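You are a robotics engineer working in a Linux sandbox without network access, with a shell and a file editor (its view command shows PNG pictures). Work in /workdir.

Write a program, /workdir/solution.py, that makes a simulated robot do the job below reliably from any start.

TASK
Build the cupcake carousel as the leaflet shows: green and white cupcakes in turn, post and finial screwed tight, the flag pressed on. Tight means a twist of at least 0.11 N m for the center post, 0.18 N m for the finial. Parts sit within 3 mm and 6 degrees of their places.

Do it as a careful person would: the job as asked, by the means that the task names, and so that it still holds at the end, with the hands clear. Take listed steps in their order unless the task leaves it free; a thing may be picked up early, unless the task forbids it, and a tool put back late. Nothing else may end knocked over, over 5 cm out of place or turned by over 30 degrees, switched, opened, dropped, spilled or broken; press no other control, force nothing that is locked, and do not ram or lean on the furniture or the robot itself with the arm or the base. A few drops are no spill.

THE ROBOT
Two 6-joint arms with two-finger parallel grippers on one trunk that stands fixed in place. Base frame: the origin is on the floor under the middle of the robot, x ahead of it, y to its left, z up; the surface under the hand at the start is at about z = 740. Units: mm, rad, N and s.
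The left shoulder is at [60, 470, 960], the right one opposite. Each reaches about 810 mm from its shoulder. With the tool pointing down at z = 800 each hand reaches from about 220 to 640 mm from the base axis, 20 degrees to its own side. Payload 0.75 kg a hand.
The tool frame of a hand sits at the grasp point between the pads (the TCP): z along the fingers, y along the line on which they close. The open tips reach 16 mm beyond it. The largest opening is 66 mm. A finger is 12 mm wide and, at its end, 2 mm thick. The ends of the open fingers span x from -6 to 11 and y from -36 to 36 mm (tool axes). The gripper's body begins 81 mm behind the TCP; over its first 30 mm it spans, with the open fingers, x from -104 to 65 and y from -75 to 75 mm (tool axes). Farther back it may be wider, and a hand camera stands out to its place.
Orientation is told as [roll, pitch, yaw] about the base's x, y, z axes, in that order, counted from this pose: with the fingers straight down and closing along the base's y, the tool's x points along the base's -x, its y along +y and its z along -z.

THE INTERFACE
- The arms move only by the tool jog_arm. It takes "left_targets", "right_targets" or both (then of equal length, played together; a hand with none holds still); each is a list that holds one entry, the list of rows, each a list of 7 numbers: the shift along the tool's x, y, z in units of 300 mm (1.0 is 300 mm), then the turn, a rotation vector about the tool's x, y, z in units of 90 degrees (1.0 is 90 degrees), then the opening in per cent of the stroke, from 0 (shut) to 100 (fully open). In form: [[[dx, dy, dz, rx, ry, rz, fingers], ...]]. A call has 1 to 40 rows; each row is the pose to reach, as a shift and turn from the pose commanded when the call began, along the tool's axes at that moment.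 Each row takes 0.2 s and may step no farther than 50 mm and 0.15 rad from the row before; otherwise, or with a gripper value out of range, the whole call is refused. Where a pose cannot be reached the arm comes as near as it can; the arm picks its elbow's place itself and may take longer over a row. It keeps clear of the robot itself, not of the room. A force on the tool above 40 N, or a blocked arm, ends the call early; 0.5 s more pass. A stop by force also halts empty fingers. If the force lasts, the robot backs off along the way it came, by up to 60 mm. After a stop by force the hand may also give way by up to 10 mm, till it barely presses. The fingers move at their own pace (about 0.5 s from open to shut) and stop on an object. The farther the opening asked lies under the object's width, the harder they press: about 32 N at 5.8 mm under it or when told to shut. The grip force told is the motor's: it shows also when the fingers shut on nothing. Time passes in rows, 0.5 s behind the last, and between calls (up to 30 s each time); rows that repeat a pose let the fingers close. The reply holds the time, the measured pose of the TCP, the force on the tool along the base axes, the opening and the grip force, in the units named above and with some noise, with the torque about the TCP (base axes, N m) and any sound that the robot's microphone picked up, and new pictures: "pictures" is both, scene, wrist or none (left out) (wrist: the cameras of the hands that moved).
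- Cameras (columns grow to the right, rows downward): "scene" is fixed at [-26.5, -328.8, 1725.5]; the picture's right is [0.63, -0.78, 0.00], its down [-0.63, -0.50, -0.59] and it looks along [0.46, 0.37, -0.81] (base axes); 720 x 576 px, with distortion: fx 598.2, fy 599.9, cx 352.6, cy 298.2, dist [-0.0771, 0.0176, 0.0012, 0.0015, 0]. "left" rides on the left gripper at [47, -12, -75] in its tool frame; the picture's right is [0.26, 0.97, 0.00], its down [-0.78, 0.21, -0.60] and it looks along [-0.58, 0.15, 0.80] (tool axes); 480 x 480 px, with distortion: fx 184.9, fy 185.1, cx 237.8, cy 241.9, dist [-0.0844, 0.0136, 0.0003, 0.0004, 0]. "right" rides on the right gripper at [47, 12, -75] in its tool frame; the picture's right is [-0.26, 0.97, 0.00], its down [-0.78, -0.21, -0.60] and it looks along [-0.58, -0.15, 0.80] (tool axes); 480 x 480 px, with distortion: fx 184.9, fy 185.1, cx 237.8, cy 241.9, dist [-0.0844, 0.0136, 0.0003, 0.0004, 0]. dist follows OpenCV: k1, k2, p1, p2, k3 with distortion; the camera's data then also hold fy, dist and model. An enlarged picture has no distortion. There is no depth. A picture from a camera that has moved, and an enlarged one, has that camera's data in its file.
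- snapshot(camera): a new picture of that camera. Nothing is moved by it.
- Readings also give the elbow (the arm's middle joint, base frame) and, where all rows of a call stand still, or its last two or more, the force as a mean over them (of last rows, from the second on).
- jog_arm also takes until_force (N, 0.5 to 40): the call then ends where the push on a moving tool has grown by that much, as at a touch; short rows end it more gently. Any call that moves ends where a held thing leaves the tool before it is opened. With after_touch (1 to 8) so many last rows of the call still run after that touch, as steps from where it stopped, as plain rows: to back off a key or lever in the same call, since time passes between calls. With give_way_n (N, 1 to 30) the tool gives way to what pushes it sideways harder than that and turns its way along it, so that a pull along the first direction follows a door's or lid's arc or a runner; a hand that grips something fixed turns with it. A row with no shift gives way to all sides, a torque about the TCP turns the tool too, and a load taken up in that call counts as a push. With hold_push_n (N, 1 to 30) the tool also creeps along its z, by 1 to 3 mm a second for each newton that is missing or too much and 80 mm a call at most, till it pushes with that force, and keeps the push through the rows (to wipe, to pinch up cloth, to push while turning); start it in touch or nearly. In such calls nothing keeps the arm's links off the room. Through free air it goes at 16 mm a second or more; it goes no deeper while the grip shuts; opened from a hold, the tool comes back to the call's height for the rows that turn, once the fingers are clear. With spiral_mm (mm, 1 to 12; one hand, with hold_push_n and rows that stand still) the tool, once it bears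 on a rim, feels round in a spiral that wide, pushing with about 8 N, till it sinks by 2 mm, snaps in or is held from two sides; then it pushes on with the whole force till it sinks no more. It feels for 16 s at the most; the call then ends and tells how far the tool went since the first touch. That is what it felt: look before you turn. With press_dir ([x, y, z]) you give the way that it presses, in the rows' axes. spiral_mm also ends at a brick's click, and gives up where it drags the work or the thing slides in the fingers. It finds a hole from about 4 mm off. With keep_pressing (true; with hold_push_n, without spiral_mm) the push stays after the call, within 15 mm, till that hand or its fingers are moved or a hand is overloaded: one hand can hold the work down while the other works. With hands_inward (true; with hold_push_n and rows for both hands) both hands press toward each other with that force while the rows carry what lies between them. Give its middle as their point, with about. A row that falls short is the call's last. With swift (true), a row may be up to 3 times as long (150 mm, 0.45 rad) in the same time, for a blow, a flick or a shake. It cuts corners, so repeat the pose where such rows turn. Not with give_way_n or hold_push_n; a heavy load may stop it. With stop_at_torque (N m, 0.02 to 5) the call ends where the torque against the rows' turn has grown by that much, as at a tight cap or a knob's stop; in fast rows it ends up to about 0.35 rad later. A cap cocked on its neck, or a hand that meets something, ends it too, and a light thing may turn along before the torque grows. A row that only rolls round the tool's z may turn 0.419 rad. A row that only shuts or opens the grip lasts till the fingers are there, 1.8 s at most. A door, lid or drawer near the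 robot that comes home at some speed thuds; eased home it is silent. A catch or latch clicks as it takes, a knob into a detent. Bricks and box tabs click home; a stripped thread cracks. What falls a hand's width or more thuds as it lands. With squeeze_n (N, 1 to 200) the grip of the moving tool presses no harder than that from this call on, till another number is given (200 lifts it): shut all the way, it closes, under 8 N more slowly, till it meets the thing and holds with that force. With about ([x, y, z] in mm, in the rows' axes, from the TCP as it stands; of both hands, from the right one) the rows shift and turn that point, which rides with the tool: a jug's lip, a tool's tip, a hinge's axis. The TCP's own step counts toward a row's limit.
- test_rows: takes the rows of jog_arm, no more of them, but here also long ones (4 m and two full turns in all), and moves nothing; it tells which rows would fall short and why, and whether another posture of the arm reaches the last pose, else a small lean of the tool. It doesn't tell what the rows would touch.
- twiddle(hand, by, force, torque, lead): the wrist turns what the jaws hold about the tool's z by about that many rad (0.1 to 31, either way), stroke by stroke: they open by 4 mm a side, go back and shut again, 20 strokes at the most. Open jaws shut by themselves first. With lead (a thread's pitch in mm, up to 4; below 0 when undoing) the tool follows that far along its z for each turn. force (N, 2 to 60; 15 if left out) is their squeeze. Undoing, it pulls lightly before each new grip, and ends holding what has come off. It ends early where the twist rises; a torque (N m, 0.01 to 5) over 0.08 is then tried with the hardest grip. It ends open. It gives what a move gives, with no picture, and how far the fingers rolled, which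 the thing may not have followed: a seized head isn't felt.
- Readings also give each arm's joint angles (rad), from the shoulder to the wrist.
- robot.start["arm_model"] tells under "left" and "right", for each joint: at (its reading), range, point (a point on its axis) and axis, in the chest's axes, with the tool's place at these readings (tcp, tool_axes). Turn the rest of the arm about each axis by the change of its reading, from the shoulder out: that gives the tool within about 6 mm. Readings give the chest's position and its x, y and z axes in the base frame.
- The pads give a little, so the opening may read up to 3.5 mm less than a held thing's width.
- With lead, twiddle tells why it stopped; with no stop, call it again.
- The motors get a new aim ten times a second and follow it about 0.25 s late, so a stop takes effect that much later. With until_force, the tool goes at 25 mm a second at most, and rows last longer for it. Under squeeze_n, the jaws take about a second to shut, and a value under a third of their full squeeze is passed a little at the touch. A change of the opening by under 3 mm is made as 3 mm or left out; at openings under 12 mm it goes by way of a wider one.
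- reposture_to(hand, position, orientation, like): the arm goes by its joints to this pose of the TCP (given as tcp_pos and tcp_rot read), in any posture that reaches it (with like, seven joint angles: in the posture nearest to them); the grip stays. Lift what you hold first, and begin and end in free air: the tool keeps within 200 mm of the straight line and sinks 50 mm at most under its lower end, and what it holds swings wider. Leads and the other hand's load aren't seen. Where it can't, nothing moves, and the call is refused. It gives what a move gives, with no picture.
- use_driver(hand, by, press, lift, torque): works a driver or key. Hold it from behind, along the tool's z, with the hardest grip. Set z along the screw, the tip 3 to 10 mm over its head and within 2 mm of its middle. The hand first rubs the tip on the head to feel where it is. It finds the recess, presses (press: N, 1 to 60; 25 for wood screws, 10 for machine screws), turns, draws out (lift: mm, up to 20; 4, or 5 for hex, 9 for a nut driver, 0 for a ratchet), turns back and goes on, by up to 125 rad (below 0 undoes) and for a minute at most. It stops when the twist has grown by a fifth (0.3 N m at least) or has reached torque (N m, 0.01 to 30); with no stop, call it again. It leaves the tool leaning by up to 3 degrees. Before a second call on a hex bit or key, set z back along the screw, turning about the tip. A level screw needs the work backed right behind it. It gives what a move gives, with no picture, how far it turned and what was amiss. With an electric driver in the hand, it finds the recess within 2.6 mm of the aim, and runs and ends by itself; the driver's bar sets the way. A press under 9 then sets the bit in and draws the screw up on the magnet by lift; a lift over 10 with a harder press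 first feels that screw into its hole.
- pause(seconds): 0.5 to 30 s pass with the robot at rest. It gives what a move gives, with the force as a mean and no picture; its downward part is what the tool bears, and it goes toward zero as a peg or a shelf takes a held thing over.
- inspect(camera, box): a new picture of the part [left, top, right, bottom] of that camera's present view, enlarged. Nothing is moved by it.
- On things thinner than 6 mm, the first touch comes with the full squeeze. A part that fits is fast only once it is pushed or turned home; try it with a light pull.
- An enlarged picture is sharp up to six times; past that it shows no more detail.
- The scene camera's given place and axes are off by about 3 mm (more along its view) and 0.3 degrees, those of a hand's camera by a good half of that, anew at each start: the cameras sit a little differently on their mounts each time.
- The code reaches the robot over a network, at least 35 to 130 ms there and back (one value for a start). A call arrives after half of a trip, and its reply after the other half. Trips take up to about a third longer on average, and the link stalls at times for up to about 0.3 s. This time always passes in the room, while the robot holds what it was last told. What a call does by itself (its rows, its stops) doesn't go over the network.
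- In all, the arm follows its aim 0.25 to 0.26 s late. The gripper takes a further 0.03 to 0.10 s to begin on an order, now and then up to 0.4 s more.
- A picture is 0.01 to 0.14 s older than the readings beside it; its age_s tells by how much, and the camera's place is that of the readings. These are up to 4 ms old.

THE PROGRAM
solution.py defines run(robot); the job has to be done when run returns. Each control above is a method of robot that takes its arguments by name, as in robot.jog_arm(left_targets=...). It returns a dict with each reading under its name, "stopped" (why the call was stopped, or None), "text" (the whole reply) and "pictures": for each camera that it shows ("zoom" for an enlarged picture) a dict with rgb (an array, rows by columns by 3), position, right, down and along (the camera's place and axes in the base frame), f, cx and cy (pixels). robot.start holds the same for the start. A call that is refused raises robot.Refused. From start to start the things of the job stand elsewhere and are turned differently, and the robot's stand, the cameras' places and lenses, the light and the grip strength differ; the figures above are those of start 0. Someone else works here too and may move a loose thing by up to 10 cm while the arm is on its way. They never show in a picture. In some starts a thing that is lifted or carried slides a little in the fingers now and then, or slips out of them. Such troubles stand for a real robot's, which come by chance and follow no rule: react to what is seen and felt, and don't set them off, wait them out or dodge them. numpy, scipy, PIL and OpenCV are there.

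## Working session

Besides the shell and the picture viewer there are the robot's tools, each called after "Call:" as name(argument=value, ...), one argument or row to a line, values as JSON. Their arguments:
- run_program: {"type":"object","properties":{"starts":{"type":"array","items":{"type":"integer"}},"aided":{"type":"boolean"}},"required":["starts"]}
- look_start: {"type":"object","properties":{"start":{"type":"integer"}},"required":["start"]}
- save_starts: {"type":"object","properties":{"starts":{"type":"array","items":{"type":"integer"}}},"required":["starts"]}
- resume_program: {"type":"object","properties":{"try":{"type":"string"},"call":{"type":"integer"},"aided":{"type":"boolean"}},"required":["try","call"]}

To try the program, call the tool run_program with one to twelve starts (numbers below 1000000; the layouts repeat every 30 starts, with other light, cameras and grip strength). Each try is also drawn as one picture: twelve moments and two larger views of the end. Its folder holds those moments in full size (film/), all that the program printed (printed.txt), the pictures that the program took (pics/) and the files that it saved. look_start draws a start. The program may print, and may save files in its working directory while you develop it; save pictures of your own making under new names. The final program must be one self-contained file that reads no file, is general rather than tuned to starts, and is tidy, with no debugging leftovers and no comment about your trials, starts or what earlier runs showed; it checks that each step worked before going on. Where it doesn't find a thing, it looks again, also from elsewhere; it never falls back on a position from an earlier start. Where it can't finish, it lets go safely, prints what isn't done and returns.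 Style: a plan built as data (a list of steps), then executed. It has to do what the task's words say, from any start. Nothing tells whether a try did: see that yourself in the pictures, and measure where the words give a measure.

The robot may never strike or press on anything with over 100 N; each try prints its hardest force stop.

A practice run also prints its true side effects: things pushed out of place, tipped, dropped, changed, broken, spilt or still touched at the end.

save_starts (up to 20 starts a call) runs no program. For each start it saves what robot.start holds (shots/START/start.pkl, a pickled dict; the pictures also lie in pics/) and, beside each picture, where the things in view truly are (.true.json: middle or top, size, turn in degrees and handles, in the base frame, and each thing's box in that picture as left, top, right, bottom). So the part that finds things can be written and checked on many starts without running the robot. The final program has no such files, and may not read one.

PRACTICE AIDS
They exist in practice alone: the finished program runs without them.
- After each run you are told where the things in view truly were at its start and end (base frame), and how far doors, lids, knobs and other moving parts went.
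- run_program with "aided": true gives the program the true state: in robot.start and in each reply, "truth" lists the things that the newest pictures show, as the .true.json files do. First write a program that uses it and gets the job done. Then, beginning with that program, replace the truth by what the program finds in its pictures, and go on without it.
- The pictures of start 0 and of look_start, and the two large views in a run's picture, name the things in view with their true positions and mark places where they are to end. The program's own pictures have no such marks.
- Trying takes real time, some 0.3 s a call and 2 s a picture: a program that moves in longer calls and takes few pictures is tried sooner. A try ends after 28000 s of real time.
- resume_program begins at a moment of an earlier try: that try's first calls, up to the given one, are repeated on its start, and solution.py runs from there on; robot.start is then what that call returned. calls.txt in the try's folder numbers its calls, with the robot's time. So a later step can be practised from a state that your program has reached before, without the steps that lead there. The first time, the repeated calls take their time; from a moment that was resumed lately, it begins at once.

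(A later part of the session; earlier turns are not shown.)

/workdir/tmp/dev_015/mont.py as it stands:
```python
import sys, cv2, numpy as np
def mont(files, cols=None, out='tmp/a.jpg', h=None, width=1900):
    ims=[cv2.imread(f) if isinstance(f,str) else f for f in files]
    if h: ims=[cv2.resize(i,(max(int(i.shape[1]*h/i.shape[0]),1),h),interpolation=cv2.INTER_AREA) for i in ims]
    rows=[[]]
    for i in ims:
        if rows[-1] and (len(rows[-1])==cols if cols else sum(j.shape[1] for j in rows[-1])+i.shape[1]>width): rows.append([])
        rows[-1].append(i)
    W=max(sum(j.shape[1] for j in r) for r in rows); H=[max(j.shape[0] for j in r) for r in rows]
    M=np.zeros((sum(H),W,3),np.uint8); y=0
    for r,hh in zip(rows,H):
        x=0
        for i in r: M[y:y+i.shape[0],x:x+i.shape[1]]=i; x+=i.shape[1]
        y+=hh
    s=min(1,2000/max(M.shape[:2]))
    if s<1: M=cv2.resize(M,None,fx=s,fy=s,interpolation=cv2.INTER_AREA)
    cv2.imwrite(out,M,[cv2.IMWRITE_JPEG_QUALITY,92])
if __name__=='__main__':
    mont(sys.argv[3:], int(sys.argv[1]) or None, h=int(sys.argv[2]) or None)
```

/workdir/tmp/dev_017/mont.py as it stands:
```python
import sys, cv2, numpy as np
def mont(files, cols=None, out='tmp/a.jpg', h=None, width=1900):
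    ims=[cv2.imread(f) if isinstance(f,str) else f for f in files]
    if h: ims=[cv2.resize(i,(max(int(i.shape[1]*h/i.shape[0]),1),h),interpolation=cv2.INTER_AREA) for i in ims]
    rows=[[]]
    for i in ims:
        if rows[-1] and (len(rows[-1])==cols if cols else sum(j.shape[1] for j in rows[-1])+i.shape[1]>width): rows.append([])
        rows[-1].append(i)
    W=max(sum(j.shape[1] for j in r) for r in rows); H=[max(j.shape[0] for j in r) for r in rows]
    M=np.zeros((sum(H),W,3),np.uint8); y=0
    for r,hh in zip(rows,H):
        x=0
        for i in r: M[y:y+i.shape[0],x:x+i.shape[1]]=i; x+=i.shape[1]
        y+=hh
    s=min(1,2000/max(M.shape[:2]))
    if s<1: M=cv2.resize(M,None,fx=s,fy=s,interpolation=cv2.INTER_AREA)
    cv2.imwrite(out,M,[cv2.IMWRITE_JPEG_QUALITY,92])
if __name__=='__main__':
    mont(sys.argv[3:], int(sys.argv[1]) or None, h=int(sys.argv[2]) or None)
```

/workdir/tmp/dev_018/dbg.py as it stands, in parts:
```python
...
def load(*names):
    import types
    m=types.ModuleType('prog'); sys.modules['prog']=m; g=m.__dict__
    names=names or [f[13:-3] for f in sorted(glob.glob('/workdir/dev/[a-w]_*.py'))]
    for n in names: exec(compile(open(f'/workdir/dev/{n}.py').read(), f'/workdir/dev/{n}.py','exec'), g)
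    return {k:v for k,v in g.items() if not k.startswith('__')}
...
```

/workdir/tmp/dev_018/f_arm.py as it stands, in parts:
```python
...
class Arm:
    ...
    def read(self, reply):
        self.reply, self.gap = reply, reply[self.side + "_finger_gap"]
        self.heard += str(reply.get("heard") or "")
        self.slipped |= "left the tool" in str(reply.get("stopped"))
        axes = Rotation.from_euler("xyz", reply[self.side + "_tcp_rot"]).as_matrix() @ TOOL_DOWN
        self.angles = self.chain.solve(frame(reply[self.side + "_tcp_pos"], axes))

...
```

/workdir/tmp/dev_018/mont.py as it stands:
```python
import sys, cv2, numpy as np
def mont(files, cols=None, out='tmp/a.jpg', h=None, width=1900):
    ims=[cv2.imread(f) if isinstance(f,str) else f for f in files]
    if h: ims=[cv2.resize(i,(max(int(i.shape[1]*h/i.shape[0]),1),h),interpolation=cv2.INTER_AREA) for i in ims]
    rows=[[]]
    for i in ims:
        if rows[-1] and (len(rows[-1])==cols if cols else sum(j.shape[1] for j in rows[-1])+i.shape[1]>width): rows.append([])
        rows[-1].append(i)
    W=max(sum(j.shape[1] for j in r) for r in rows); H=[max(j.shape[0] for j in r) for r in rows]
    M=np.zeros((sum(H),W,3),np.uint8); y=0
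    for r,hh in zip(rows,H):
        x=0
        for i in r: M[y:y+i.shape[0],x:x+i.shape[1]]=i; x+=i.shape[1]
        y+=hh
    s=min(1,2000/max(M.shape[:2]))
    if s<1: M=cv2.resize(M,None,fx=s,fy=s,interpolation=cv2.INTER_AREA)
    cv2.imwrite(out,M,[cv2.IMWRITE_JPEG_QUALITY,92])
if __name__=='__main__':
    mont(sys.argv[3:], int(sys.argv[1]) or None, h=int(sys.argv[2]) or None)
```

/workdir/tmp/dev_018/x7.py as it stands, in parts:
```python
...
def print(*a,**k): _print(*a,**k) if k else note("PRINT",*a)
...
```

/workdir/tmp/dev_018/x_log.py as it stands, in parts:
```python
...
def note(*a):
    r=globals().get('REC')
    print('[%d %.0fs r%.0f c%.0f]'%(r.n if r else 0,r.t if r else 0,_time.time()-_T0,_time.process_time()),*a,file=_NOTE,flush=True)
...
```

```bash
cd /workdir && cat dev/e_find.py dev/c_kin.py; sed -n 1,200p dev/a_geom.py
```

```text
# ---------------------------------------------------------------- finding parts

PLAIN = 0.45  # the score from which a find is beyond doubt


class Placed:
    """A pose that rides on a parent's and that a fit may change."""

    def __init__(self, offset=np.eye(4), parent=None):
        self.offset, self.parent, self.change = offset, parent, np.zeros(6)

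    @property
    def pose(self):
        local = self.offset @ nudge(self.change)
        return local if self.parent is None else self.parent.pose @ local

    def ride_on(self, parent, pose=None):
        pose = self.pose if pose is None else pose
        self.parent, self.change[:] = parent, 0
        self.offset = pose if parent is None else inverse(parent.pose) @ pose

    def keep_change(self):
        self.ride_on(self.parent)


class Part(Placed):
    def __init__(self, kind, pose):
        super().__init__(pose)
        self.kind, self.done = kind, False
        self.squash = np.eye(4)  # how the fingers deform it
        self.caught = False  # by a thread or a push fit, so that it can't be lifted
        self.fast = False  # screwed tight or snapped on

    @property
    def lying(self):
        return slant(self.pose) > 45 * DEG

    @property
    def middle(self):
        return carry(self.pose, self.kind.shape.middle)

    def freedom(self, shift, rise=0.0, tilt=0.0, spin=0.15):
        """How far its pose may be off, as an unknown of a fit."""
        lying = self.lying and self.parent is None
        up = np.arange(3) == (np.abs(self.pose[2, :2]).argmax() if lying else 2)
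        turns = np.where(up, spin, tilt + 0.05 * lying) * [1, 1, bool(self.kind.period)]
        return self.change, [*np.where(up, rise + 2 * lying, shift), *turns]

    def gap_to(self, others):
        """The room between it and other parts, roughly."""
        own = balls_of(self.kind)
        return (distances(carry(self.pose, own[:, :3]), solids_of(others)) - own[:, 3:]).min(initial=1000)

    def hull(self):
        return carry(self.pose, np.vstack([(x, y, z) + radius * level(np.arange(12) * 30 * DEG)
                                           for x, y, radius, *ends in self.kind.solids for z in ends]))


@functools.lru_cache(None)
def balls_of(kind):
    """Balls (x, y, z, radius) that stand for a part: rings of them for a wide piece, a row for a slim one."""
    balls = []
    for x, y, radius, foot, top in kind.solids:
        inset = min(radius, (top - foot) / 2)
        heights = np.linspace(foot + inset, top - inset, int((top - foot) / (radius + 8)) + 1)
        if radius < 25:
            balls += [(x, y, z, radius) for z in heights]
        else:
            count = int(radius / 4)
            rim = (radius - 9) * level(np.arange(count) * 2 * np.pi / count)
            balls += [(x + dx, y + dy, z, 9) for z in heights for dx, dy, _ in rim]
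    return np.array(balls, float)


def solids_of(parts):
    """Rows of middle, axis, radius and half length of the cylinders that cover the parts."""
    return np.array([(*carry(pose, (x, y, (foot + top) / 2)), *pose[:3, 2], radius, (top - foot) / 2)
                     for part in parts for pose in [part.pose]
                     for x, y, radius, foot, top in part.kind.solids]).reshape(-1, 8)


def distances(points, solids):
    """From each point to each cylinder; below zero inside it."""
    middles, axes = solids[:, :3], solids[:, 3:6]
    along = points @ axes.T - (middles * axes).sum(1)
    square = (points ** 2).sum(-1)[..., None] - 2 * points @ middles.T + (middles ** 2).sum(1) - along ** 2
    side, end = np.sqrt(np.maximum(square, 0)) - solids[:, 6], np.abs(along) - solids[:, 7]
    return np.hypot(np.maximum(side, 0), np.maximum(end, 0)) + np.minimum(np.maximum(side, end), 0)


def standing_poses(kind, height):
    count = {0: 1, 60 * DEG: 8}.get(kind.period, 18)
    return spun(np.arange(count) * kind.period / count) @ frame(Z * height)


def lying_poses(kind, rise=0.0, slopes=(0.0,)):
    height, tilt = kind.lying
    count = 12 if kind.shape.radius < 40 else 36
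    sides = spun(np.array([90, -90] if kind is FLAG else [0]) * DEG)
    headings = spun(np.arange(count) * 2 * np.pi / count)
    return np.vstack([headings @ frame(Z * (TABLE + height + rise), about(1, tilt + slope))
                      @ frame(-kind.shape.middle) @ side for slope in slopes for side in sides])


def stray_poses(kind):
    """Groups of the ways in which a part that has fallen may rest over the point (0, 0), the likeliest first."""
    groups = []
    if kind.lying and kind.shape.radius > 40:
        propped = lying_poses(kind, 13, np.array([13, -13]) / kind.shape.radius)
        groups += [lying_poses(kind), propped, lying_poses(kind, 20)]
    elif kind.lying:
        groups += [lying_poses(kind), lying_poses(kind, 10)]
    return groups + [standing_poses(kind, TABLE + rise) for rise in (0, 20) if abs(TABLE + rise - kind.stand) > 8]


def likeness(views, fresh, kind, rest, places):
    """How well the colours fit a kind at each of these places, from 0 to 1; only fresh pixels count."""
    probes = [probe for probe in kind.probes if probe[3] != WOOD or slant(rest) < 0.1]
    backs = [inverse(view.pose) for view in views]
    total, alive = np.zeros(len(places)), np.arange(len(places))
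    for count, (*point, material) in enumerate(probes, 1):
        votes, seen = 0.02, 0.1
        for view, back, unexplained in zip(views, backs, fresh):
            local = np.float32(carry(back, places[alive] + carry(rest, point)))
            pixels = view.pixels(local)
            weight = view.sees(pixels, unexplained) * np.minimum(view.focal[0] / length(local), 1) ** 2
            votes, seen = votes + view.sample(view.map(material, True), pixels) * weight / 1000, seen + weight
        total[alive] += votes / seen
        alive = alive[total[alive] > 0.3 * count - 0.06 * (count - 1) ** 1.2 - 0.05]
    return total / len(probes)


def settle(views, part, known):
    """Fits a part to the views that show its place best, a second time if in doubt. Returns the agreement."""
    sharpest = sorted(views, key=lambda view: -view.sharpness(part.middle * [1, 1, 0] + TABLE * Z))[:6]
    for _ in range(2):
        match = agreement(fit(sharpest, [part], [part.freedom(8)], (7, 3, 2), known)[:, 0])
        part.keep_change()
        if not 0.18 < match < 0.55:
            break
    return match


def apart(rated, known):
    """Of pairs of score and part, the best ones that stand neither in each other nor in known parts, the best first."""
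    kept = []
    for score, part in sorted(rated, key=lambda pair: -pair[0]):
        if part.gap_to([*known, *(other for _, other in kept)]) > -5:
            kept.append((score, part))
    return kept


def find(views, kind, count, known, area, rests=None):
    """The likeliest parts of a kind that the views show in an area, besides the known ones, with their scores.

    They rest in one of the given ways, or else stand as that kind waits.
    """
    step = 7 if kind.shape.wide else 5
    (x0, y0), (x1, y1) = area
    places = np.array(np.meshgrid(np.arange(x0, x1, step), np.arange(y0, y1, step), 0.0)).reshape(3, -1).T
    fresh = [view.open.copy() for view in views]
    for (view, unexplained), part in itertools.product(zip(views, fresh), known):
        view.mask(part.hull(), unexplained)
    rests = standing_poses(kind, kind.stand) if rests is None else rests
    scores = np.array([likeness(views, fresh, kind, rest, places) for rest in rests])
    best, found = scores.max(0), []
    for tried in range(36):
        index, plain = best.argmax(), sum(score > PLAIN for score, _ in found)
        if plain > count or best[index] < (0.25 if tried < 2 * count + 5 else 0.5 + (plain == count)):
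            break
        ways = scores[:, index].argmax() - np.arange(0, len(rests), 2 if len(rests) < 15 else len(rests) // 2)
        parts, score = [Part(kind, frame(places[index]) @ rests[way]) for way in ways], PLAIN
        if parts[0].gap_to(known) > -8:
            match, part = max(((settle(views, part, known), part) for part in parts), key=lambda pair: pair[0])
            score = match * np.sqrt(best[index])
            found = apart([*found, (score, part)], known)
        best[length(places - places[index]) < max(kind.solids[0][2], 14) * (0.6 if score < PLAIN else 1)] = 0
    return found[:count]


# ---------------------------------------------------------------- an arm's chain and bulk

UPPER_ARM, FOREARM, HAND_LENGTH = np.array([59.55, 0, 300.0]), 300.0, 199.75
FLANGE_TO_TOOL = np.array([[0, 0, 1.0], [0, 1, 0], [-1, 0, 0]])
JOINTS = [0, 1, 3, 4, 5, 6]
FULL_GAP = 66.0
EYE, GAZE = np.array([47.0, 0, -75]), np.array([-0.59, 0, 0.81])  # a hand's camera, roughly, in the tool's axes


def box_edges(middle, sizes, rotation=np.eye(3)):
    """Small balls (x, y, z, radius) along the edges of a box."""
    ticks = [np.linspace(3 - size / 2, size / 2 - 3, int(size / 16) + 2) for size in sizes]
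    points = np.array(list(itertools.product(*ticks)))
    points = points[np.isclose(np.abs(points), np.array(sizes) / 2 - 3).sum(1) > 1]
    return np.c_[points @ rotation.T + middle, np.full(len(points), 4.0)]


# Balls (x, y, z, radius) in the tool's axes. A finger's y counts from its pad; the hand is the left one.
FINGER = np.array([(side * (half - size) + 2, y, z, size) for z, half, thick, size in (
    (14.5, 6, 3, 1.5), (6, 8.5, 5, 2.5), (-6, 12.5, 10, 3), (-19, 17, 14.5, 3), (-33, 22, 19, 3), (-48, 28, 22, 4))
    for side in (-1, 1) for y in {size, thick - size}], float)
HAND = [np.vstack([box_edges((0, 0, -79.5), (40, 150, 27)), [(0, y, -80, 17) for y in (-56, -28, 0, 28, 56)]]),
        np.vstack([box_edges((-85, 0, -119), (42, 43, 26), about(1, 25 * DEG)),
                   [(-40, 0, -118, 15), (-56, 0, -122, 16), (-85, 0, -119, 17)]]),
        np.array([(0, 0, z, 36) for z in (-118, -145, -172, -200)]),
        np.vstack([box_edges((53, -14, -83), (21, 21, 20), swing(Z, unit(np.array([-0.58, 0.15, 0.8])))),
                   [(32, -8, -87, 9)]])]
STAR = unit(np.array([way for way in itertools.product((-1.0, 0, 1), repeat=3) if any(way)]))


class Kinematics:
    """One arm's chain. Angles are waist, shoulder, elbow, forearm roll, wrist and hand roll."""

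    def __init__(self, start, side):
        model = start["arm_model"][side]
        self.shoulder = np.array(model["point"][1]) + np.round(start["chest position"])
        mirror = np.sign(model["axis"][0][2])
        self.signs = np.array([mirror, 1, 1, mirror, 1, mirror])
        self.low, self.high = np.array(model["range"])[JOINTS].T

    def chain(self, angles):
        """The tool's pose, with a point on each joint's axis and that axis."""
        links = [0 * X, UPPER_ARM, 0 * X, FOREARM * X, 0 * X, HAND_LENGTH * X]
        angles = angles * self.signs - np.array([0, 0, np.pi / 2, 0, 0, 0])
        position, rotation, points, axes = self.shoulder + 0 * angles[..., :3], np.eye(3), [], []
        for joint, axis in enumerate((2, 1, 1, 0, 1, 0)):
            rotation = rotation @ about(axis, angles[..., joint])
            points.append(position)
            axes.append(rotation[..., axis] * self.signs[joint])
            position = position + rotation @ links[joint]
        return frame(position, rotation @ FLANGE_TO_TOOL), np.stack(points, -2), np.stack(axes, -2)

    def pose(self, angles):
        return self.chain(angles)[0]

    def jacobian(self, angles):
        pose, points, axes = self.chain(angles)
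        return np.c_[np.cross(axes, pose[:3, 3] - points), axes].T

    def solve(self, poses):
        """Joint angles for tool poses. Out of reach, the arm is stretched and has no leeway."""
        wrist = poses[..., :3, 3] - HAND_LENGTH * poses[..., :3, 2] - self.shoulder
        upper, span, kink = length(UPPER_ARM), length(wrist), np.arctan2(UPPER_ARM[0], UPPER_ARM[2])
        rise = np.arccos(np.clip((upper ** 2 + span ** 2 - FOREARM ** 2) / (2 * upper * span), -1, 1))
        bend = np.arccos(np.clip((span ** 2 - upper ** 2 - FOREARM ** 2) / (2 * upper * FOREARM), -1, 1))
        waist, shoulder, elbow = heading(wrist), np.arccos(wrist[..., 2] / span) - rise - kink, bend + kink
        forearm = about(2, waist) @ about(1, shoulder + elbow - np.pi / 2)
        rest = np.swapaxes(forearm, -1, -2) @ poses[..., :3, :3] @ FLANGE_TO_TOOL.T
        roll, spin = np.arctan2(rest[..., 1, 0], -rest[..., 2, 0]), np.arctan2(rest[..., 0, 1], rest[..., 0, 2])
        pitch = np.arccos(np.clip(rest[..., 0, 0], -1, 1))
        return np.stack([waist, shoulder, elbow, roll, pitch, spin], -1) * self.signs

    def leeway(self, angles):
        """How far the joints are from their ends and from a stretched elbow or wrist, in rad."""
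        low = np.maximum(self.low, [-2, -1.2, 0.42, -2.0, 0.17, -3])
        high = np.minimum(self.high, [2, 1.2, 2.75, 2.0, 2.2, 3])
        return np.minimum(angles - low, high - angles).min(-1)

    def travel(self, starts, ends):
        """A measure in mm of how far the hand moves between joint angles."""
        return np.maximum(length(self.pose(starts)[..., :3, 3] - self.pose(ends)[..., :3, 3]),
                          200 * length(ends - starts))

    def hand(self, gap):
        """The hand's pieces as balls in the tool's axes; the camera is the last."""
        finger = FINGER + [0, gap / 2, 0, 0]
        return [piece * [1, np.sign(self.shoulder[1]), 1, 1] for piece in [finger, finger * [1, -1, 1, 1], *HAND]]

    def balls(self, angles, gap, load=np.zeros((0, 4))):
        """Middles and radii of balls that cover the forearm, the hand and what it holds."""
        poses, points, _ = self.chain(angles)
        tool = np.vstack([*self.hand(gap), load])
        shares = np.linspace(0.17, 1, 6)[:, None]
        forearm = points[..., 4:5, :] * (1 - shares) + points[..., 2:3, :] * shares
        return np.concatenate([carry(poses, tool[:, :3]), forearm], -2), np.r_[tool[:, 3], np.full(6, 42)]
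"""Builds the cupcake carousel: post, drum, six cupcakes, six poles, canopy, finial and flag, in the leaflet's order.

PLAN, near the end, lists the steps; Builder carries them out. Each part has a model whose outline is fitted to the
pictures. Many views of the base first give the errors of the arms and cameras. A part is then taken with a grip
that suits both its resting place and its seat, measured in the fingers against the carousel, lowered, and looked at
again. The post and the finial are turned till they resist; the flag is pressed till it snaps on. After a step that
fails, the table is searched anew and the step is tried again.
"""
import collections
import contextlib
import functools
import itertools
from dataclasses import dataclass

import cv2
import numpy as np
from scipy.sparse.csgraph import dijkstra
from scipy.spatial import ConvexHull
from scipy.spatial.transform import Rotation

# ---------------------------------------------------------------- geometry (mm and rad; poses are 4 x 4)

X, Y, Z = np.eye(3)
DEG = np.pi / 180
TOOL_DOWN = np.diag([-1.0, 1.0, -1.0])
inverse = np.linalg.inv


def length(vectors):
    return np.linalg.norm(vectors, axis=-1)


def unit(vectors):
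    return vectors / length(vectors)[..., None]


def turn(vector):
    return cv2.Rodrigues(np.asarray(vector, float))[0]


def about(axis, angles):
    """Rotations about the x, y or z axis (0, 1 or 2)."""
    i, j = (axis + 1) % 3, (axis + 2) % 3
    rotations = np.zeros(np.shape(angles) + (3, 3))
    rotations[..., axis, axis] = 1
    rotations[..., i, i] = rotations[..., j, j] = np.cos(angles)
    rotations[..., j, i], rotations[..., i, j] = np.sin(angles), -np.sin(angles)
    return rotations


def frame(position=(0, 0, 0), rotation=np.eye(3)):
    pose = np.zeros(np.broadcast_shapes(np.shape(position)[:-1], rotation.shape[:-2]) + (4, 4))
    pose[..., :3, :3], pose[..., :3, 3], pose[..., 3, 3] = rotation, position, 1
    return pose


def carry(poses, points):
    """Points given in a pose's axes, in the axes that the pose is given in."""
    origin = poses[..., None, :3, 3] if poses.ndim > 2 else poses[:3, 3]
    return np.asarray(points, float) @ np.swapaxes(poses[..., :3, :3], -1, -2) + origin


def nudge(change):
    """The pose made of a shift (first three numbers) and a turn (last three)."""
    return frame(change[:3], turn(change[3:]))


def change_of(pose):
    return np.r_[pose[:3, 3], Rotation.from_matrix(pose[:3, :3]).as_rotvec()]


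def raised(pose, height):
    return frame(np.multiply.outer(height, Z)) @ pose


def spun(angles):
    return frame(rotation=about(2, angles))


def heading(vectors):
    return np.arctan2(vectors[..., 1], vectors[..., 0])


def level(angles):
    return about(2, angles)[..., 0]


def wrap(angle, period=2 * np.pi):
    return (angle + period / 2) % period - period / 2


def slant(pose):
    """The angle between a part's axis and the vertical."""
    return np.arccos(np.clip(pose[2, 2], -1, 1))


def swing(start, end):
    """The shortest rotation that takes one direction into another."""
    axis = np.cross(start, end)
    return turn(axis / max(length(axis), 1e-12) * np.arctan2(length(axis), start @ end))


def tool_axes(bearing, lean):
    """Fingers pointing down and leaning towards a bearing; they close along a level line."""
    return about(2, bearing) @ about(1, -lean) @ TOOL_DOWN


def blend(start, end, count):
    """Evenly spaced poses after start, up to end."""
    change = change_of(inverse(start) @ end)
    return np.array([start @ nudge(change * share) for share in np.arange(1, count + 1) / count])
```

```bash
cd /workdir && cat dev/dbg.py | head -60; ls tools 2>/dev/null; ls tmp/*.py | head -50; python3 - <<'E'
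import glob,re,cv2,sys,json,numpy as np,pickle
sys.path.insert(0,'dev')
from mont import mont
N=lambda f:int(re.findall(r'/(\d+)_',f)[-1])
ims=[]
for s in (126,132):
    fs=sorted(glob.glob(f'runs/017_start{s}/pics/*.png'),key=N)
    L=[];f=open(f'runs/017_start{s}/log.pkl','rb')
    try:
        while 1: L.append(pickle.load(f))
    except EOFError: pass
    for r in L[::-1]:
        t=[x for x in r['rep'].get('truth') or [] if x['name']=='center post']
        if t: print(s,t[0]); break
    sel=[f for f in fs if 85<N(f)<150 and 'zoom' not in f][:8]
    for f in sel:
        im=cv2.imread(f); cv2.putText(im,f'{s} #{N(f)}',(4,18),0,.55,(0,255,255),2); ims.append(im)
mont(ims,4,h=480)
E
grep -h "DROP" runs/017_start126/note.txt runs/017_start132/note.txt
```

```text
import sys, pickle, glob, json, time
import numpy as np, cv2
np.set_printoptions(precision=2, suppress=True, linewidth=200)
sys.path.insert(0,'/workdir/dev')
from mont import mont
def load(*names):
    import types
    m=types.ModuleType('prog'); sys.modules['prog']=m; g=m.__dict__
    names=names or [f[13:-3] for f in sorted(glob.glob('/workdir/dev/[a-w]_*.py'))]
    for n in names: exec(compile(open(f'/workdir/dev/{n}.py').read(), f'/workdir/dev/{n}.py','exec'), g)
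    return {k:v for k,v in g.items() if not k.startswith('__')}
def draw(outlines, scale=1, crop=None):
    v=outlines[0].view
    im=np.clip(v.rgb[...,::-1]*(0.75+0.35*v.open[...,None]),0,255).astype(np.uint8).copy()
    if scale!=1: im=cv2.resize(im,None,fx=scale,fy=scale,interpolation=cv2.INTER_CUBIC)
    for o in outlines:
        for p,n,m,w,s in zip(o.pixels,o.normals,o.misses,o.weight,o.noise):
            q=((p+.5)*scale-.5); cv2.circle(im,tuple(int(x) for x in q*16),12,(0,0,255) if w<0.3 else (255,0,0) if abs(m)<2*s else (0,255,255),-1,cv2.LINE_AA,4)
    if crop is not None and len(outlines[0].pixels):
        P=outlines[0].pixels; a=np.maximum(P.min(0)-crop,0).astype(int)*scale; b=(P.max(0)+crop).astype(int)*scale
        im=im[a[1]:b[1],a[0]:b[0]]
    return im
def readlog(d, pics=False):
    L=[]; f=open(d+'/log.pkl','rb'); files=sorted(glob.glob(d+'/pics/*.png'))[3:]
    while True:
        try: e=pickle.load(f)
        except EOFError: break
        if pics:
            for c,p in (e['rep'].get('pictures') or {}).items(): p['file']=f"{d}/pics/000_{c}.png" if e['name']=='start' else (files.pop(0) if files else None)
        L.append(e)
    return L
def rgb(p): return dict(p,rgb=cv2.imread(p['file'])[...,::-1].copy())
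class Still:
    def __init__(s,L): s.start=dict(L[0]['rep'],pictures={c:rgb(p) for c,p in L[0]['rep']['pictures'].items()})
tmp/b1.py
tmp/before.py
tmp/bench.py
tmp/cal.py
tmp/cal2.py
tmp/cams.py
tmp/col.py
tmp/det.py
tmp/e1.py
tmp/e10.py
tmp/e11.py
tmp/e12.py
tmp/e2.py
tmp/e3.py
tmp/e4.py
tmp/e5.py
tmp/e6.py
tmp/e7.py
tmp/e8.py
tmp/e9.py
tmp/ed.py
tmp/fb.py
tmp/fin.py
tmp/forces.py
tmp/fr.py
tmp/g.py
tmp/gaps.py
tmp/hang.py
tmp/j.py
tmp/j2.py
tmp/j3.py
tmp/kp.py
tmp/leaf.py
tmp/lg.py
tmp/moved.py
tmp/near.py
tmp/newsol.py
tmp/o3.py
tmp/o4.py
tmp/o5.py
tmp/off.py
tmp/off2.py
tmp/p1.py
tmp/p2.py
tmp/p3.py
tmp/pr.py
tmp/reach.py
tmp/replay.py
tmp/replay2.py
tmp/sf.py
126 {'name': 'center post', 'centre': [445.0, 142.0, 773.0], 'size': [20.0, 20.0, 183.0], 'yaw': -172.0, 'tilt': 107, 'foot_top_z': [733.0, 813.0]}
132 {'name': 'center post', 'centre': [467.0, 121.0, 778.0], 'size': [20.0, 20.0, 183.0], 'yaw': 176.0, 'tilt': 90, 'foot_top_z': [764.0, 792.0]}
[72 120s r195 c19] DROP center post from [474.  16. 789.] height 41
[73 126s r206 c26] DROP center post from [474.  16. 788.] height 38
```

View /workdir/tmp/a.jpg

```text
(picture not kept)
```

```bash
cd /workdir && cat tmp/replay2.py; echo ------; cat tmp/fb.py | head -50; echo -----; sed -n 1,40p runs/017_start126/note.txt | cut -c1-260; sed -n 1,30p runs/017_start132/note.txt | cut -c1-260
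```

```text
# replays a run with its own program and tries the present take_stock on the same views
import sys,os,pickle,importlib.util,numpy as np,cv2,time,types,json
d=os.path.abspath(sys.argv[1]); limit=int(sys.argv[2]) if len(sys.argv)>2 else 99
sys.path.insert(0,'/workdir/tmp'); import lg
L=lg.load(d); w='/workdir/tmp/r%d'%os.getpid(); os.makedirs(w,exist_ok=True); os.chdir(w)
def mod(n,p):
    s=importlib.util.spec_from_file_location(n,p); m=importlib.util.module_from_spec(s); sys.modules[n]=m; s.loader.exec_module(m); return m
O=mod('old',d+'/solution.py'); N=mod('new','/workdir/tmp/newsol.py')
class Done(BaseException): pass
PN=dict(zip([e['n'] for e in L[1:] if e['rep'].get('pictures')],sorted([f for f in os.listdir(d+'/pics') if f.endswith('png') and f[:4]!='000_'],key=lambda f:int(f.split('_')[0]))))
def withpics(e):
    r=dict(e['rep'])
    if r.get('pictures'): r['pictures']={c:{**p,'rgb':cv2.imread(d+'/pics/'+(PN[e['n']] if e['n'] else '000_%s.png'%c))[...,::-1].copy()} for c,p in r['pictures'].items()}
    return r
class R:
    class Refused(Exception): pass
    def __init__(s): s.start=withpics(L[0]); s.n=0
    def __getattr__(s,name):
        def call(**kw):
            pic=lambda nm: nm in('snapshot','inspect')
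            if s.n+1>=len(L): print('END',flush=True); os._exit(0)
            if not pic(name) and pic(L[s.n+1]['name']): return s.last
            s.n+=1
            while pic(name) and not pic(L[s.n]['name']):
                s.last=L[s.n]['rep']; s.n+=1
                for a in O.ARMS: a.read(s.last)
            if pic(name) and (L[s.n]['name']!=name or L[s.n]['kw']['camera']!=kw['camera']): print('DIVERGED',s.n,flush=True); os._exit(0)
            O.REC.n=s.n
            if not pic(name): s.last=L[s.n]['rep']
            return withpics(L[s.n])
        return call
K={k.name:k for k in [N.BASE,*N.STOCK]}; calls=[0]; total=open(d+'/note.txt').read().count('take_stock')
old=O.Eyes.take_stock
def show(parts,scores=None):
    return {(p.kind.name[:7],*p.middle.round().astype(int).tolist(),int(N.slant(p.pose)/N.DEG)):p for p in parts if not p.done and not p.parent}
def ts(self,views):
    if os.environ.get('DUMP'):
        calls[0]+=1
        pickle.dump(dict(views=[(v.pose,v.camera.tint,v.camera.name,{k:(cv2.imencode('.png',x)[1] if k in('rgb','open') else x) for k,x in v.__dict__.items() if k not in('camera','maps')}) for v in views],base=self.base.pose,
            known=[(p.kind.name,p.pose) for p in self.room.parts if p.done or p.parent],truth=[t for e in L[max(O.REC.n-25,0) if calls[0]>1 else 30:O.REC.n+1] for t in e['rep'].get('truth') or []]),open('/workdir/tmp/sv/%s_%03d.pkl'%(os.path.basename(d).replace('start',''),O.REC.n),'wb'))
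        if calls[0]>=min(limit,total): os._exit(0)
        return old(self,views)
    room=N.Room(self.room.arms); room.parts=[]
    for p in self.room.parts:
        if p.done or p.parent: q=N.Part(K[p.kind.name],p.pose); q.done=True; room.parts.append(q)
    e=types.SimpleNamespace(room=room,note_fixtures=lambda:None,phantoms=N.collections.defaultdict(list)); S={}
    f=N.find
    def find(*a):
        r=f(*a); S.update({p:s for s,p in r}); return r
    N.find=find; t=time.time(); ok=N.Eyes.take_stock(e,views); t=time.time()-t; N.find=f
    t0=time.time(); r=old(self,views); t0=time.time()-t0; a,b=show(self.room.parts),show(room.parts)
    T=[t for e in L[max(O.REC.n-25,0) if calls[0] else 30:O.REC.n+1] for t in e['rep'].get('truth') or []]
    def off(k,p):
        c=[np.subtract(t['centre'],N.carry(p.pose,p.kind.shape.middle+11*N.Z*(p.kind.name=='center post'))) for t in T if p.kind.name.split()[-1] in t['name']]
        return min(c,key=N.length).round().astype(int).tolist() if c else [0,0,0]
    def bad(D,rm): return [(k[0],k[1:],off(k,p),round(float(S.get(p,0)),2)) for k,p in D.items() if p.kind.name!='flag' and N.length(np.array(off(k,p)))>7.5 or p.kind.name=='flag' and (k[4]>20 or S.get(p,1)<.45)],[n[:7] for n,k in K.items() if k in N.STOCK and sum(p.kind.name==n for p in rm.parts)<N.STOCK[k]]
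    print(os.path.basename(d)[4:],O.REC.n,'v%d'%len(views),'OLD',*bad(a,self.room),'NEW %.0fs'%t,*bad(b,room),'weak',[(k[0],round(float(S[p]),2)) for k,p in b.items() if S[p]<0.45],flush=True)
    if os.environ.get('DUMP'): pass
    calls[0]+=1
    if calls[0]>=min(limit,total): os._exit(0)
    return r
O.Eyes.take_stock=ts
O.run(R()); print(open('note.txt').read()[-600:])
------
import sys; sys.path.insert(0,'/workdir/dev')
from dbg import *
g=load('a_geom','b_vision'); globals().update(g)
def make(p):
    R,H,rr,ro,ri,rh,rb,rbi,sr,so,sh=p
    pcs=[(0,0,WHITE,[(0,-H),(R,-H),(R,-1.5),(R-1.5,0),(0,0)])]
    for k in range(6):
        x,y,_=rr*level((k+.5)*np.pi/3); pcs.append((x,y,BRASS,[(rbi,0),(rb,0),(ro,rh),(ri,rh),(rbi,0),(rb,0)]))
        x,y,_=sr*level(k*np.pi/3); pcs.append((x,y,BRASS,[(0,0),(so,0),(so,sh-.7),(so-.7,sh),(0,sh)]))
    return Shape(pcs)
p0=np.array([115,12,62,22,20,9,18,16,100,7.5,16.])
views=[];poses=[]
for s,stud,sock in ((1,(361,290),(651,300)),(4,(366,268),(636,350)),(6,(340,294),(625,258)),(7,(368,288),(661,305))):
    L=pickle.load(open(f'runs/003_start{s}/log.pkl','rb'))
    v=View(L[3]['rep']['pictures']['zoom']); c=v.on_level(stud,752); d=v.on_level(sock,752)-c
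    print(s,c,np.linalg.norm(d),heading(d)/DEG)
    views.append(v); poses.append(inverse(v.pose)@frame(c)@spun(heading(d)))
p,poses,outs=shapefit(g,make,p0,views,poses,[5,5,.01,1e-4,1e-4,.1],iters=(16,12,10,6,4,3,3,3))
for v,P in zip(views,poses): print(change_of(v.pose@P))
mont([draw([o]) for o in outs],2)
W=[v.pose@P for v,P in zip(views,poses)]
p=p*100/p[8]; p[6]=19.3; p[1]=15
for k in range(4):
    Wk=W[k]; Wk[:3,3]=views[k].on_level(views[k].project(Wk[:3,3]),756); poses[k]=inverse(views[k].pose)@Wk
def ac(v,Wk,sh):
    P=inverse(v.pose)@Wk
    o=Outline(v,sh,P); s=o.best_slide(45); 
    P=frame(rotation=turn([-s[1]/v.focal[0],s[0]/v.focal[0],0]))@P
    f=fit_outlines([(v,sh,lambda x:nudge(x)@P,[])],[8,8,8,.05,.05,.05],reaches=(16,12,8,5,3,3))
    P=nudge(f.values)@P
    print(s,f.matched, change_of(Wk@inverse(P)@inverse(v.pose))[3:]/DEG, (Wk@inverse(P))[:3,3]-v.pose[:3,3])
    return P
for k,s in enumerate((1,4,6,7)):
    L=pickle.load(open(f'runs/003_start{s}/log.pkl','rb'))
    for i in (8,13,18):
        v=View(L[i]['rep']['pictures']['zoom']); views.append(v); poses.append(ac(v,W[k],make(p)))
sig=np.ones(11)*2; sig[8]=.001
p,poses,outs=shapefit(g,make,p,views,poses,[5,5,5,.1,.1,.1],iters=(6,4,3,3,3),sig=sig)
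for v,P in zip(views[:4],poses): print(change_of(v.pose@P)*[1,1,1,57.3,57.3,57.3])
mont([draw([o]) for o in outs[4:]],4)
-----
[61 82s r119 c5] calibrate -> [22] [497.79  50.69 760.  ]
[61 82s r119 c5] >> survey [22]
[61 82s r149 c18] take_stock [22] -> True [('bas', 498, 51), ('can', 640, -237), ('dru', 437, -328), ('cen', 355, -126), ('pol', 618, 316), ('pol', 626, 355), ('pol', 611, 276), ('pol', 604, 237), ('pol', 633, 395), ('pol', 641, 434), ('gre', 347, 313), ('gre'
[61 82s r149 c18] survey [22] -> None 
[61 82s r149 c18] >> attempt center post0
[61 82s r150 c19] choose [1] seat[498.  51. 760.] [6] -> (left center post T[  0.   0. 135.] lean30 seat[498.  51. 760.]) 
[63 104s r171 c19] check_part left center post -> 0.85 mid[ 355.7 -125.9  829.9] true r post[-4. -0. 12.] slant0
[65 106s r175 c19] check_part left center post -> 0.78 mid[ 355.9 -126.4  829.5] true r post[-4.  0. 12.] slant0
[67 109s r178 c19] home_in T[ 355.9 -126.5  883. ] lean30 -> 1.45 
[68 111s r180 c19] shut_on left center post -> None gap 18.7 force 33.1
[70 113s r185 c19] check_grip left -> 0.77 grip[ 0.4  0.8 -0.2][ 0.4 -0.  -0.4] gap19.0
[70 113s r185 c19] placing left seat[498.  51. 760.] -> (0.74 T[496.9  50.5 896.4] lean30) 
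[72 120s r195 c19] DROP center post from [474.  16. 789.] height 41
[75 125s r200 c19] put left seat[498.  51. 760.] RAISES dropped on purpose
[75 125s r200 c19] attempt center post0 RAISES dropped on purpose
[75 125s r200 c19] PRINT Trying again: dropped on purpose.
[75 125s r200 c19] >> mend center post0 [1]
[76 126s r202 c19] mend center post0 [1] RAISES the center post slipped out of the fingers
[76 126s r202 c19] PRINT Trying again: the center post slipped out of the fingers.
[76 126s r202 c19] >> mend center post0 [2]
[76 126s r202 c19] >> survey
[98 164s r343 c77] take_stock [11] -> False [('bas', 498, 51), ('can', 640, -237), ('dru', 437, -328), ('pol', 604, 236), ('pol', 611, 276), ('pol', 641, 434), ('pol', 633, 395), ('pol', 626, 355), ('pol', 618, 316), ('gre', 414, 321), ('gre', 347, 312), ('gre
[123 240s r454 c99] take_stock [17] -> False [('bas', 498, 50), ('can', 640, -237), ('dru', 436, -328), ('pol', 604, 236), ('pol', 634, 394), ('pol', 619, 316), ('pol', 641, 434), ('pol', 611, 276), ('pol', 626, 355), ('gre', 415, 321), ('gre', 478, 397), ('gr
[123 240s r454 c99] survey -> None 
[125 266s r477 c99] check_part left center post False -> 0.09 mid[497.8  50.4 847. ] true r post[-53.  92. -74.] slant0
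[127 271s r483 c100] check_part left center post False -> 0.06 mid[497.8  50.4 847. ] true r post[-53.  92. -74.] slant0
[129 275s r490 c100] check_part left center post False -> 0.03 mid[497.8  50.4 847. ] true r post[-53.  92. -74.] slant0
[129 275s r490 c100] look_closely center post RAISES the center post is not where it was
[129 275s r490 c100] >> attempt center post0
[129 275s r490 c100] attempt center post0 RAISES no center post is in sight
[129 275s r490 c100] PRINT Trying again: no center post is in sight.
[129 275s r490 c100] >> mend center post0 [3]
[129 275s r490 c100] >> survey
[150 316s r602 c154] take_stock [11] -> False [('bas', 498, 51), ('can', 640, -237), ('dru', 437, -328), ('pol', 604, 237), ('pol', 611, 276), ('pol', 642, 434), ('pol', 619, 315), ('pol', 634, 395), ('pol', 626, 355), ('gre', 414, 321), ('gre', 347, 312), ('g
[175 389s r716 c178] take_stock [17] -> False [('bas', 498, 50), ('can', 640, -237), ('dru', 436, -328), ('pol', 604, 237), ('pol', 612, 276), ('pol', 627, 355), ('pol', 634, 395), ('pol', 619, 316), ('pol', 642, 434), ('gre', 415, 321), ('gre', 478, 397), ('g
[175 389s r716 c178] survey -> None 
[177 417s r739 c178] check_part left center post False -> 0.05 mid[497.9  50.3 847. ] true r post[-53.  92. -74.] slant0
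[179 422s r747 c179] check_part left center post False -> 0.04 mid[497.9  50.3 847. ] true r post[-53.  92. -74.] slant0
[181 427s r753 c179] check_part left center post False -> 0.03 mid[497.9  50.3 847. ] true r post[-53.  92. -74.] slant0
[181 427s r753 c179] look_closely center post RAISES the center post is not where it was
[61 81s r126 c6] calibrate -> [22] [502.06  48.39 760.  ]
[61 81s r126 c6] >> survey [22]
[61 81s r156 c24] take_stock [22] -> True [('bas', 502, 48), ('can', 614, -288), ('dru', 424, -331), ('cen', 337, -119), ('pol', 531, 355), ('pol', 550, 320), ('pol', 512, 390), ('pol', 569, 285), ('pol', 587, 249), ('pol', 606, 214), ('gre', 347, -38), ('gre'
[61 81s r156 c24] survey [22] -> None 
[61 81s r156 c24] >> attempt center post0
[61 81s r157 c25] choose [1] seat[502.  48. 760.] [6] -> (left center post T[  0.   0. 135.] lean22 seat[502.  48. 760.]) 
[63 108s r179 c25] check_part left center post -> 0.86 mid[ 337.7 -119.4  830.6] true r post[-7.  2. 11.] slant0
[65 110s r182 c25] check_part left center post -> 0.83 mid[ 337.7 -119.3  830.6] true r post[-7.  2. 11.] slant0
[68 114s r185 c25] home_in T[ 337.5 -119.2  884.1] lean22 -> 1.34 
[69 116s r188 c25] shut_on left center post -> None gap 18.9 force 33.0
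[71 118s r192 c25] check_grip left -> 0.71 grip[0.3 0.7 0.6][ 0.6 -0.1 -0.4] gap18.9
[71 118s r192 c25] placing left seat[502.  48. 760.] -> (0.75 T[501.7  47.7 897. ] lean22) 
[73 126s r206 c26] DROP center post from [474.  16. 788.] height 38
[76 132s r213 c26] put left seat[502.  48. 760.] RAISES dropped on purpose
[76 132s r213 c26] attempt center post0 RAISES dropped on purpose
[76 132s r213 c26] PRINT Trying again: dropped on purpose.
[76 132s r213 c26] >> mend center post0 [1]
[77 133s r214 c26] mend center post0 [1] RAISES the center post slipped out of the fingers
[77 133s r214 c26] PRINT Trying again: the center post slipped out of the fingers.
[77 133s r214 c26] >> mend center post0 [2]
[77 133s r214 c26] >> survey
[99 175s r296 c43] take_stock [11] -> False [('bas', 502, 48), ('can', 614, -288), ('dru', 424, -332), ('pol', 531, 355), ('pol', 512, 390), ('pol', 550, 319), ('pol', 569, 284), ('pol', 587, 249), ('pol', 606, 214), ('gre', 347, -38), ('gre', 709, 333), ('gre
[124 234s r384 c66] take_stock [17] -> False [('bas', 502, 48), ('can', 614, -288), ('dru', 423, -332), ('pol', 550, 320), ('pol', 531, 355), ('pol', 569, 285), ('pol', 588, 249), ('pol', 607, 214), ('pol', 513, 390), ('gre', 347, -38), ('gre', 709, 333), ('gr
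[124 234s r384 c66] survey -> None 
[126 260s r413 c66] check_part left center post False -> 0.01 mid[502.1  48.  847. ] true r post[-35.  73. -69.] slant0
[128 264s r417 c66] check_part left center post False -> 0.06 mid[502.1  48.  847. ] true r post[-35.  73. -69.] slant0
[130 269s r424 c66] check_part left center post False -> 0.03 mid[502.1  48.  847. ] true r post[-35.  73. -69.] slant0
[130 269s r424 c66] look_closely center post RAISES the center post is not where it was
[130 269s r424 c66] >> attempt center post0
[130 269s r424 c66] attempt center post0 RAISES no center post is in sight
```

```bash
cd /workdir && python3 - <<'E'
import glob,pickle,numpy as np
for d in sorted(glob.glob('runs/01[67]_start*')):
    t=open(d+'/note.txt').read()
    if 'FAILED STEP' not in t and t.count('no hand can bring')<2: continue
    print(d,[l.split('] ')[1][6:70] for l in t.split('\n') if 'FAILED STEP' in l])
    L=[];f=open(d+'/log.pkl','rb')
    try:
        while 1: L.append(pickle.load(f))
    except Exception: pass
    seen={}
    for r in L:
        for x in r['rep'].get('truth') or []:
            if x.get('tilt',0)>45 and x['name']!='finial' or x['name']=='finial' and x['centre'][2]<800:
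                k=(x['name'],round(x['centre'][0]/15),round(x['centre'][1]/15)); seen.setdefault(k,[0,x])[0]+=1
    print('   base',[l.split('[22]')[-1] for l in t.split('\n') if 'calibrate' in l])
    for k,(n,x) in seen.items():
        if n>40: print('   ',n,x['name'],x['centre'],'yaw',x['yaw'],'tilt',x.get('tilt'))
E
```

```text
runs/016_start102 ['FAILED STEP center post the center post is not where it was']
   base [' [501.18  48.03 760.  ]']
    419 finial [303.0, -415.0, 754.0] yaw 109.0 tilt 83
    322 center post [556.0, -78.0, 763.0] yaw -29.0 tilt 102
runs/016_start103 ['FAILED STEP finial the fingers missed the finial']
   base [' [448.57  50.79 760.  ]']
    1024 finial [275.0, -232.0, 764.0] yaw -31.0 tilt 86
    112 center post [229.0, -48.0, 750.0] yaw -48.0 tilt 90
    121 twisted pole [508.0, 149.0, 766.0] yaw -179.0 tilt 84
    326 twisted pole [359.0, 99.0, 858.0] yaw 127.0 tilt 180
    260 finial [-168.0, -434.0, 14.0] yaw -110.0 tilt 83
runs/016_start106 ['FAILED STEP pole no hand can bring a pole to its place', 'FAILED STEP flag the flag is not where it was']
   base [' [447.1   99.95 760.  ]']
    1010 finial [282.0, 48.0, 754.0] yaw -176.0 tilt 86
    1116 mirror drum [446.0, 99.0, 1015.0] yaw 54.0 tilt 180
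    247 twisted pole [681.0, 176.0, 746.0] yaw -50.0 tilt 90
    587 twisted pole [683.0, 174.0, 746.0] yaw -48.0 tilt 90
runs/016_start108 []
   base [' [550.   -51.43 760.  ]']
    279 finial [454.0, -520.0, 754.0] yaw -72.0 tilt 83
    766 finial [467.0, -525.0, 754.0] yaw -78.0 tilt 83
runs/016_start109 []
   base [' [493.99   1.73 760.  ]']
    929 finial [407.0, -229.0, 754.0] yaw -13.0 tilt 86
    925 mirror drum [493.0, 0.0, 1015.0] yaw 172.0 tilt 179
runs/016_start90 []
   base [' [445.29 151.32 760.  ]']
    858 finial [291.0, 9.0, 754.0] yaw 171.0 tilt 83
    62 mini cupcake [399.0, 394.0, 761.0] yaw -166.0 tilt 130
    98 twisted pole [583.0, 443.0, 766.0] yaw 74.0 tilt 90
runs/016_start92 ['FAILED STEP finial the fingers missed the finial']
   base [' [445.03  51.17 760.  ]']
    105 finial [272.0, -13.0, 754.0] yaw 165.0 tilt 83
    279 center post [245.0, 3.0, 750.0] yaw -65.0 tilt 90
    1558 finial [516.0, 43.0, 14.0] yaw 163.0 tilt 83
    254 twisted pole [577.0, 330.0, 766.0] yaw 109.0 tilt 90
runs/016_start94 ['FAILED STEP center post the center post is not where it was']
   base [' [497.55  50.48 760.  ]']
    313 finial [287.0, -359.0, 754.0] yaw -153.0 tilt 81
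    187 center post [421.0, -78.0, 764.0] yaw 162.0 tilt 81
runs/016_start96 ['FAILED STEP center post the center post is not where it was']
   base [' [498.02  51.03 760.  ]']
    322 finial [416.0, -214.0, 754.0] yaw 137.0 tilt 83
    244 center post [373.0, 46.0, 768.0] yaw 180.0 tilt 78
runs/016_start98 ['FAILED STEP pole no hand can bring a pole to its place', 'FAILED STEP pole no hand can bring a pole to its place', 'FAILED STEP pole no hand can bring a pole to its place']
   base [' [500.3   52.12 760.  ]']
    1460 finial [293.0, -204.0, 754.0] yaw 59.0 tilt 86
runs/017_start121 []
   base [' [496.83   1.92 760.  ]']
    1103 finial [308.0, -74.0, 754.0] yaw -178.0 tilt 83
    240 twisted pole [360.0, 168.0, 746.0] yaw -160.0 tilt 90
    169 twisted pole [569.0, 87.0, 767.0] yaw 156.0 tilt 76
    385 twisted pole [400.0, 50.0, 855.0] yaw 158.0 tilt 166
    75 twisted pole [407.0, 53.0, 828.0] yaw 166.0 tilt 180
runs/017_start122 []
   base [' [443.86  50.36 760.  ]']
    947 finial [272.0, -13.0, 754.0] yaw 165.0 tilt 83
    345 twisted pole [590.0, 162.0, 752.0] yaw -87.0 tilt 84
    149 twisted pole [404.0, 227.0, 746.0] yaw -150.0 tilt 90
    350 twisted pole [357.0, 100.0, 856.0] yaw 12.0 tilt 179
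runs/017_start124 ['FAILED STEP pole no pole is in sight']
   base [' [495.9   49.47 760.  ]']
    1363 finial [287.0, -359.0, 754.0] yaw -153.0 tilt 81
    267 twisted pole [434.0, 497.0, 746.0] yaw -94.0 tilt 90
    724 twisted pole [948.0, 598.0, 6.0] yaw -40.0 tilt 90
runs/017_start125 []
   base [' [497.63 102.44 760.  ]']
    820 finial [293.0, -50.0, 754.0] yaw -174.0 tilt 83
    97 twisted pole [488.0, 316.0, 755.0] yaw 74.0 tilt 100
runs/017_start126 ['FAILED STEP center post no center post is in sight']
   base [' [497.79  50.69 760.  ]']
    498 finial [416.0, -214.0, 754.0] yaw 137.0 tilt 83
    424 center post [445.0, 142.0, 773.0] yaw -172.0 tilt 107
runs/017_start128 ['FAILED STEP pole no hand can bring a pole to its place']
   base [' [500.64  50.92 760.  ]']
    1089 finial [293.0, -204.0, 754.0] yaw 59.0 tilt 86
    108 twisted pole [703.0, 206.0, 762.0] yaw 78.0 tilt 107
    624 twisted pole [734.0, 190.0, 746.0] yaw -158.0 tilt 90
runs/017_start132 ['FAILED STEP center post no center post is in sight']
   base [' [502.06  48.39 760.  ]']
    499 finial [304.0, -415.0, 754.0] yaw 109.0 tilt 83
    424 center post [467.0, 121.0, 778.0] yaw 176.0 tilt 90
runs/017_start139 ['FAILED STEP pole the hand does not get to the pole']
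   base [' [494.99   3.98 760.  ]']
    1206 finial [407.0, -229.0, 754.0] yaw -13.0 tilt 86
    273 twisted pole [727.0, 310.0, 746.0] yaw -4.0 tilt 90
    144 twisted pole [729.0, 310.0, 746.0] yaw -4.0 tilt 90
    58 twisted pole [736.0, 307.0, 746.0] yaw -11.0 tilt 90
    490 twisted pole [745.0, 305.0, 746.0] yaw -12.0 tilt 90
```

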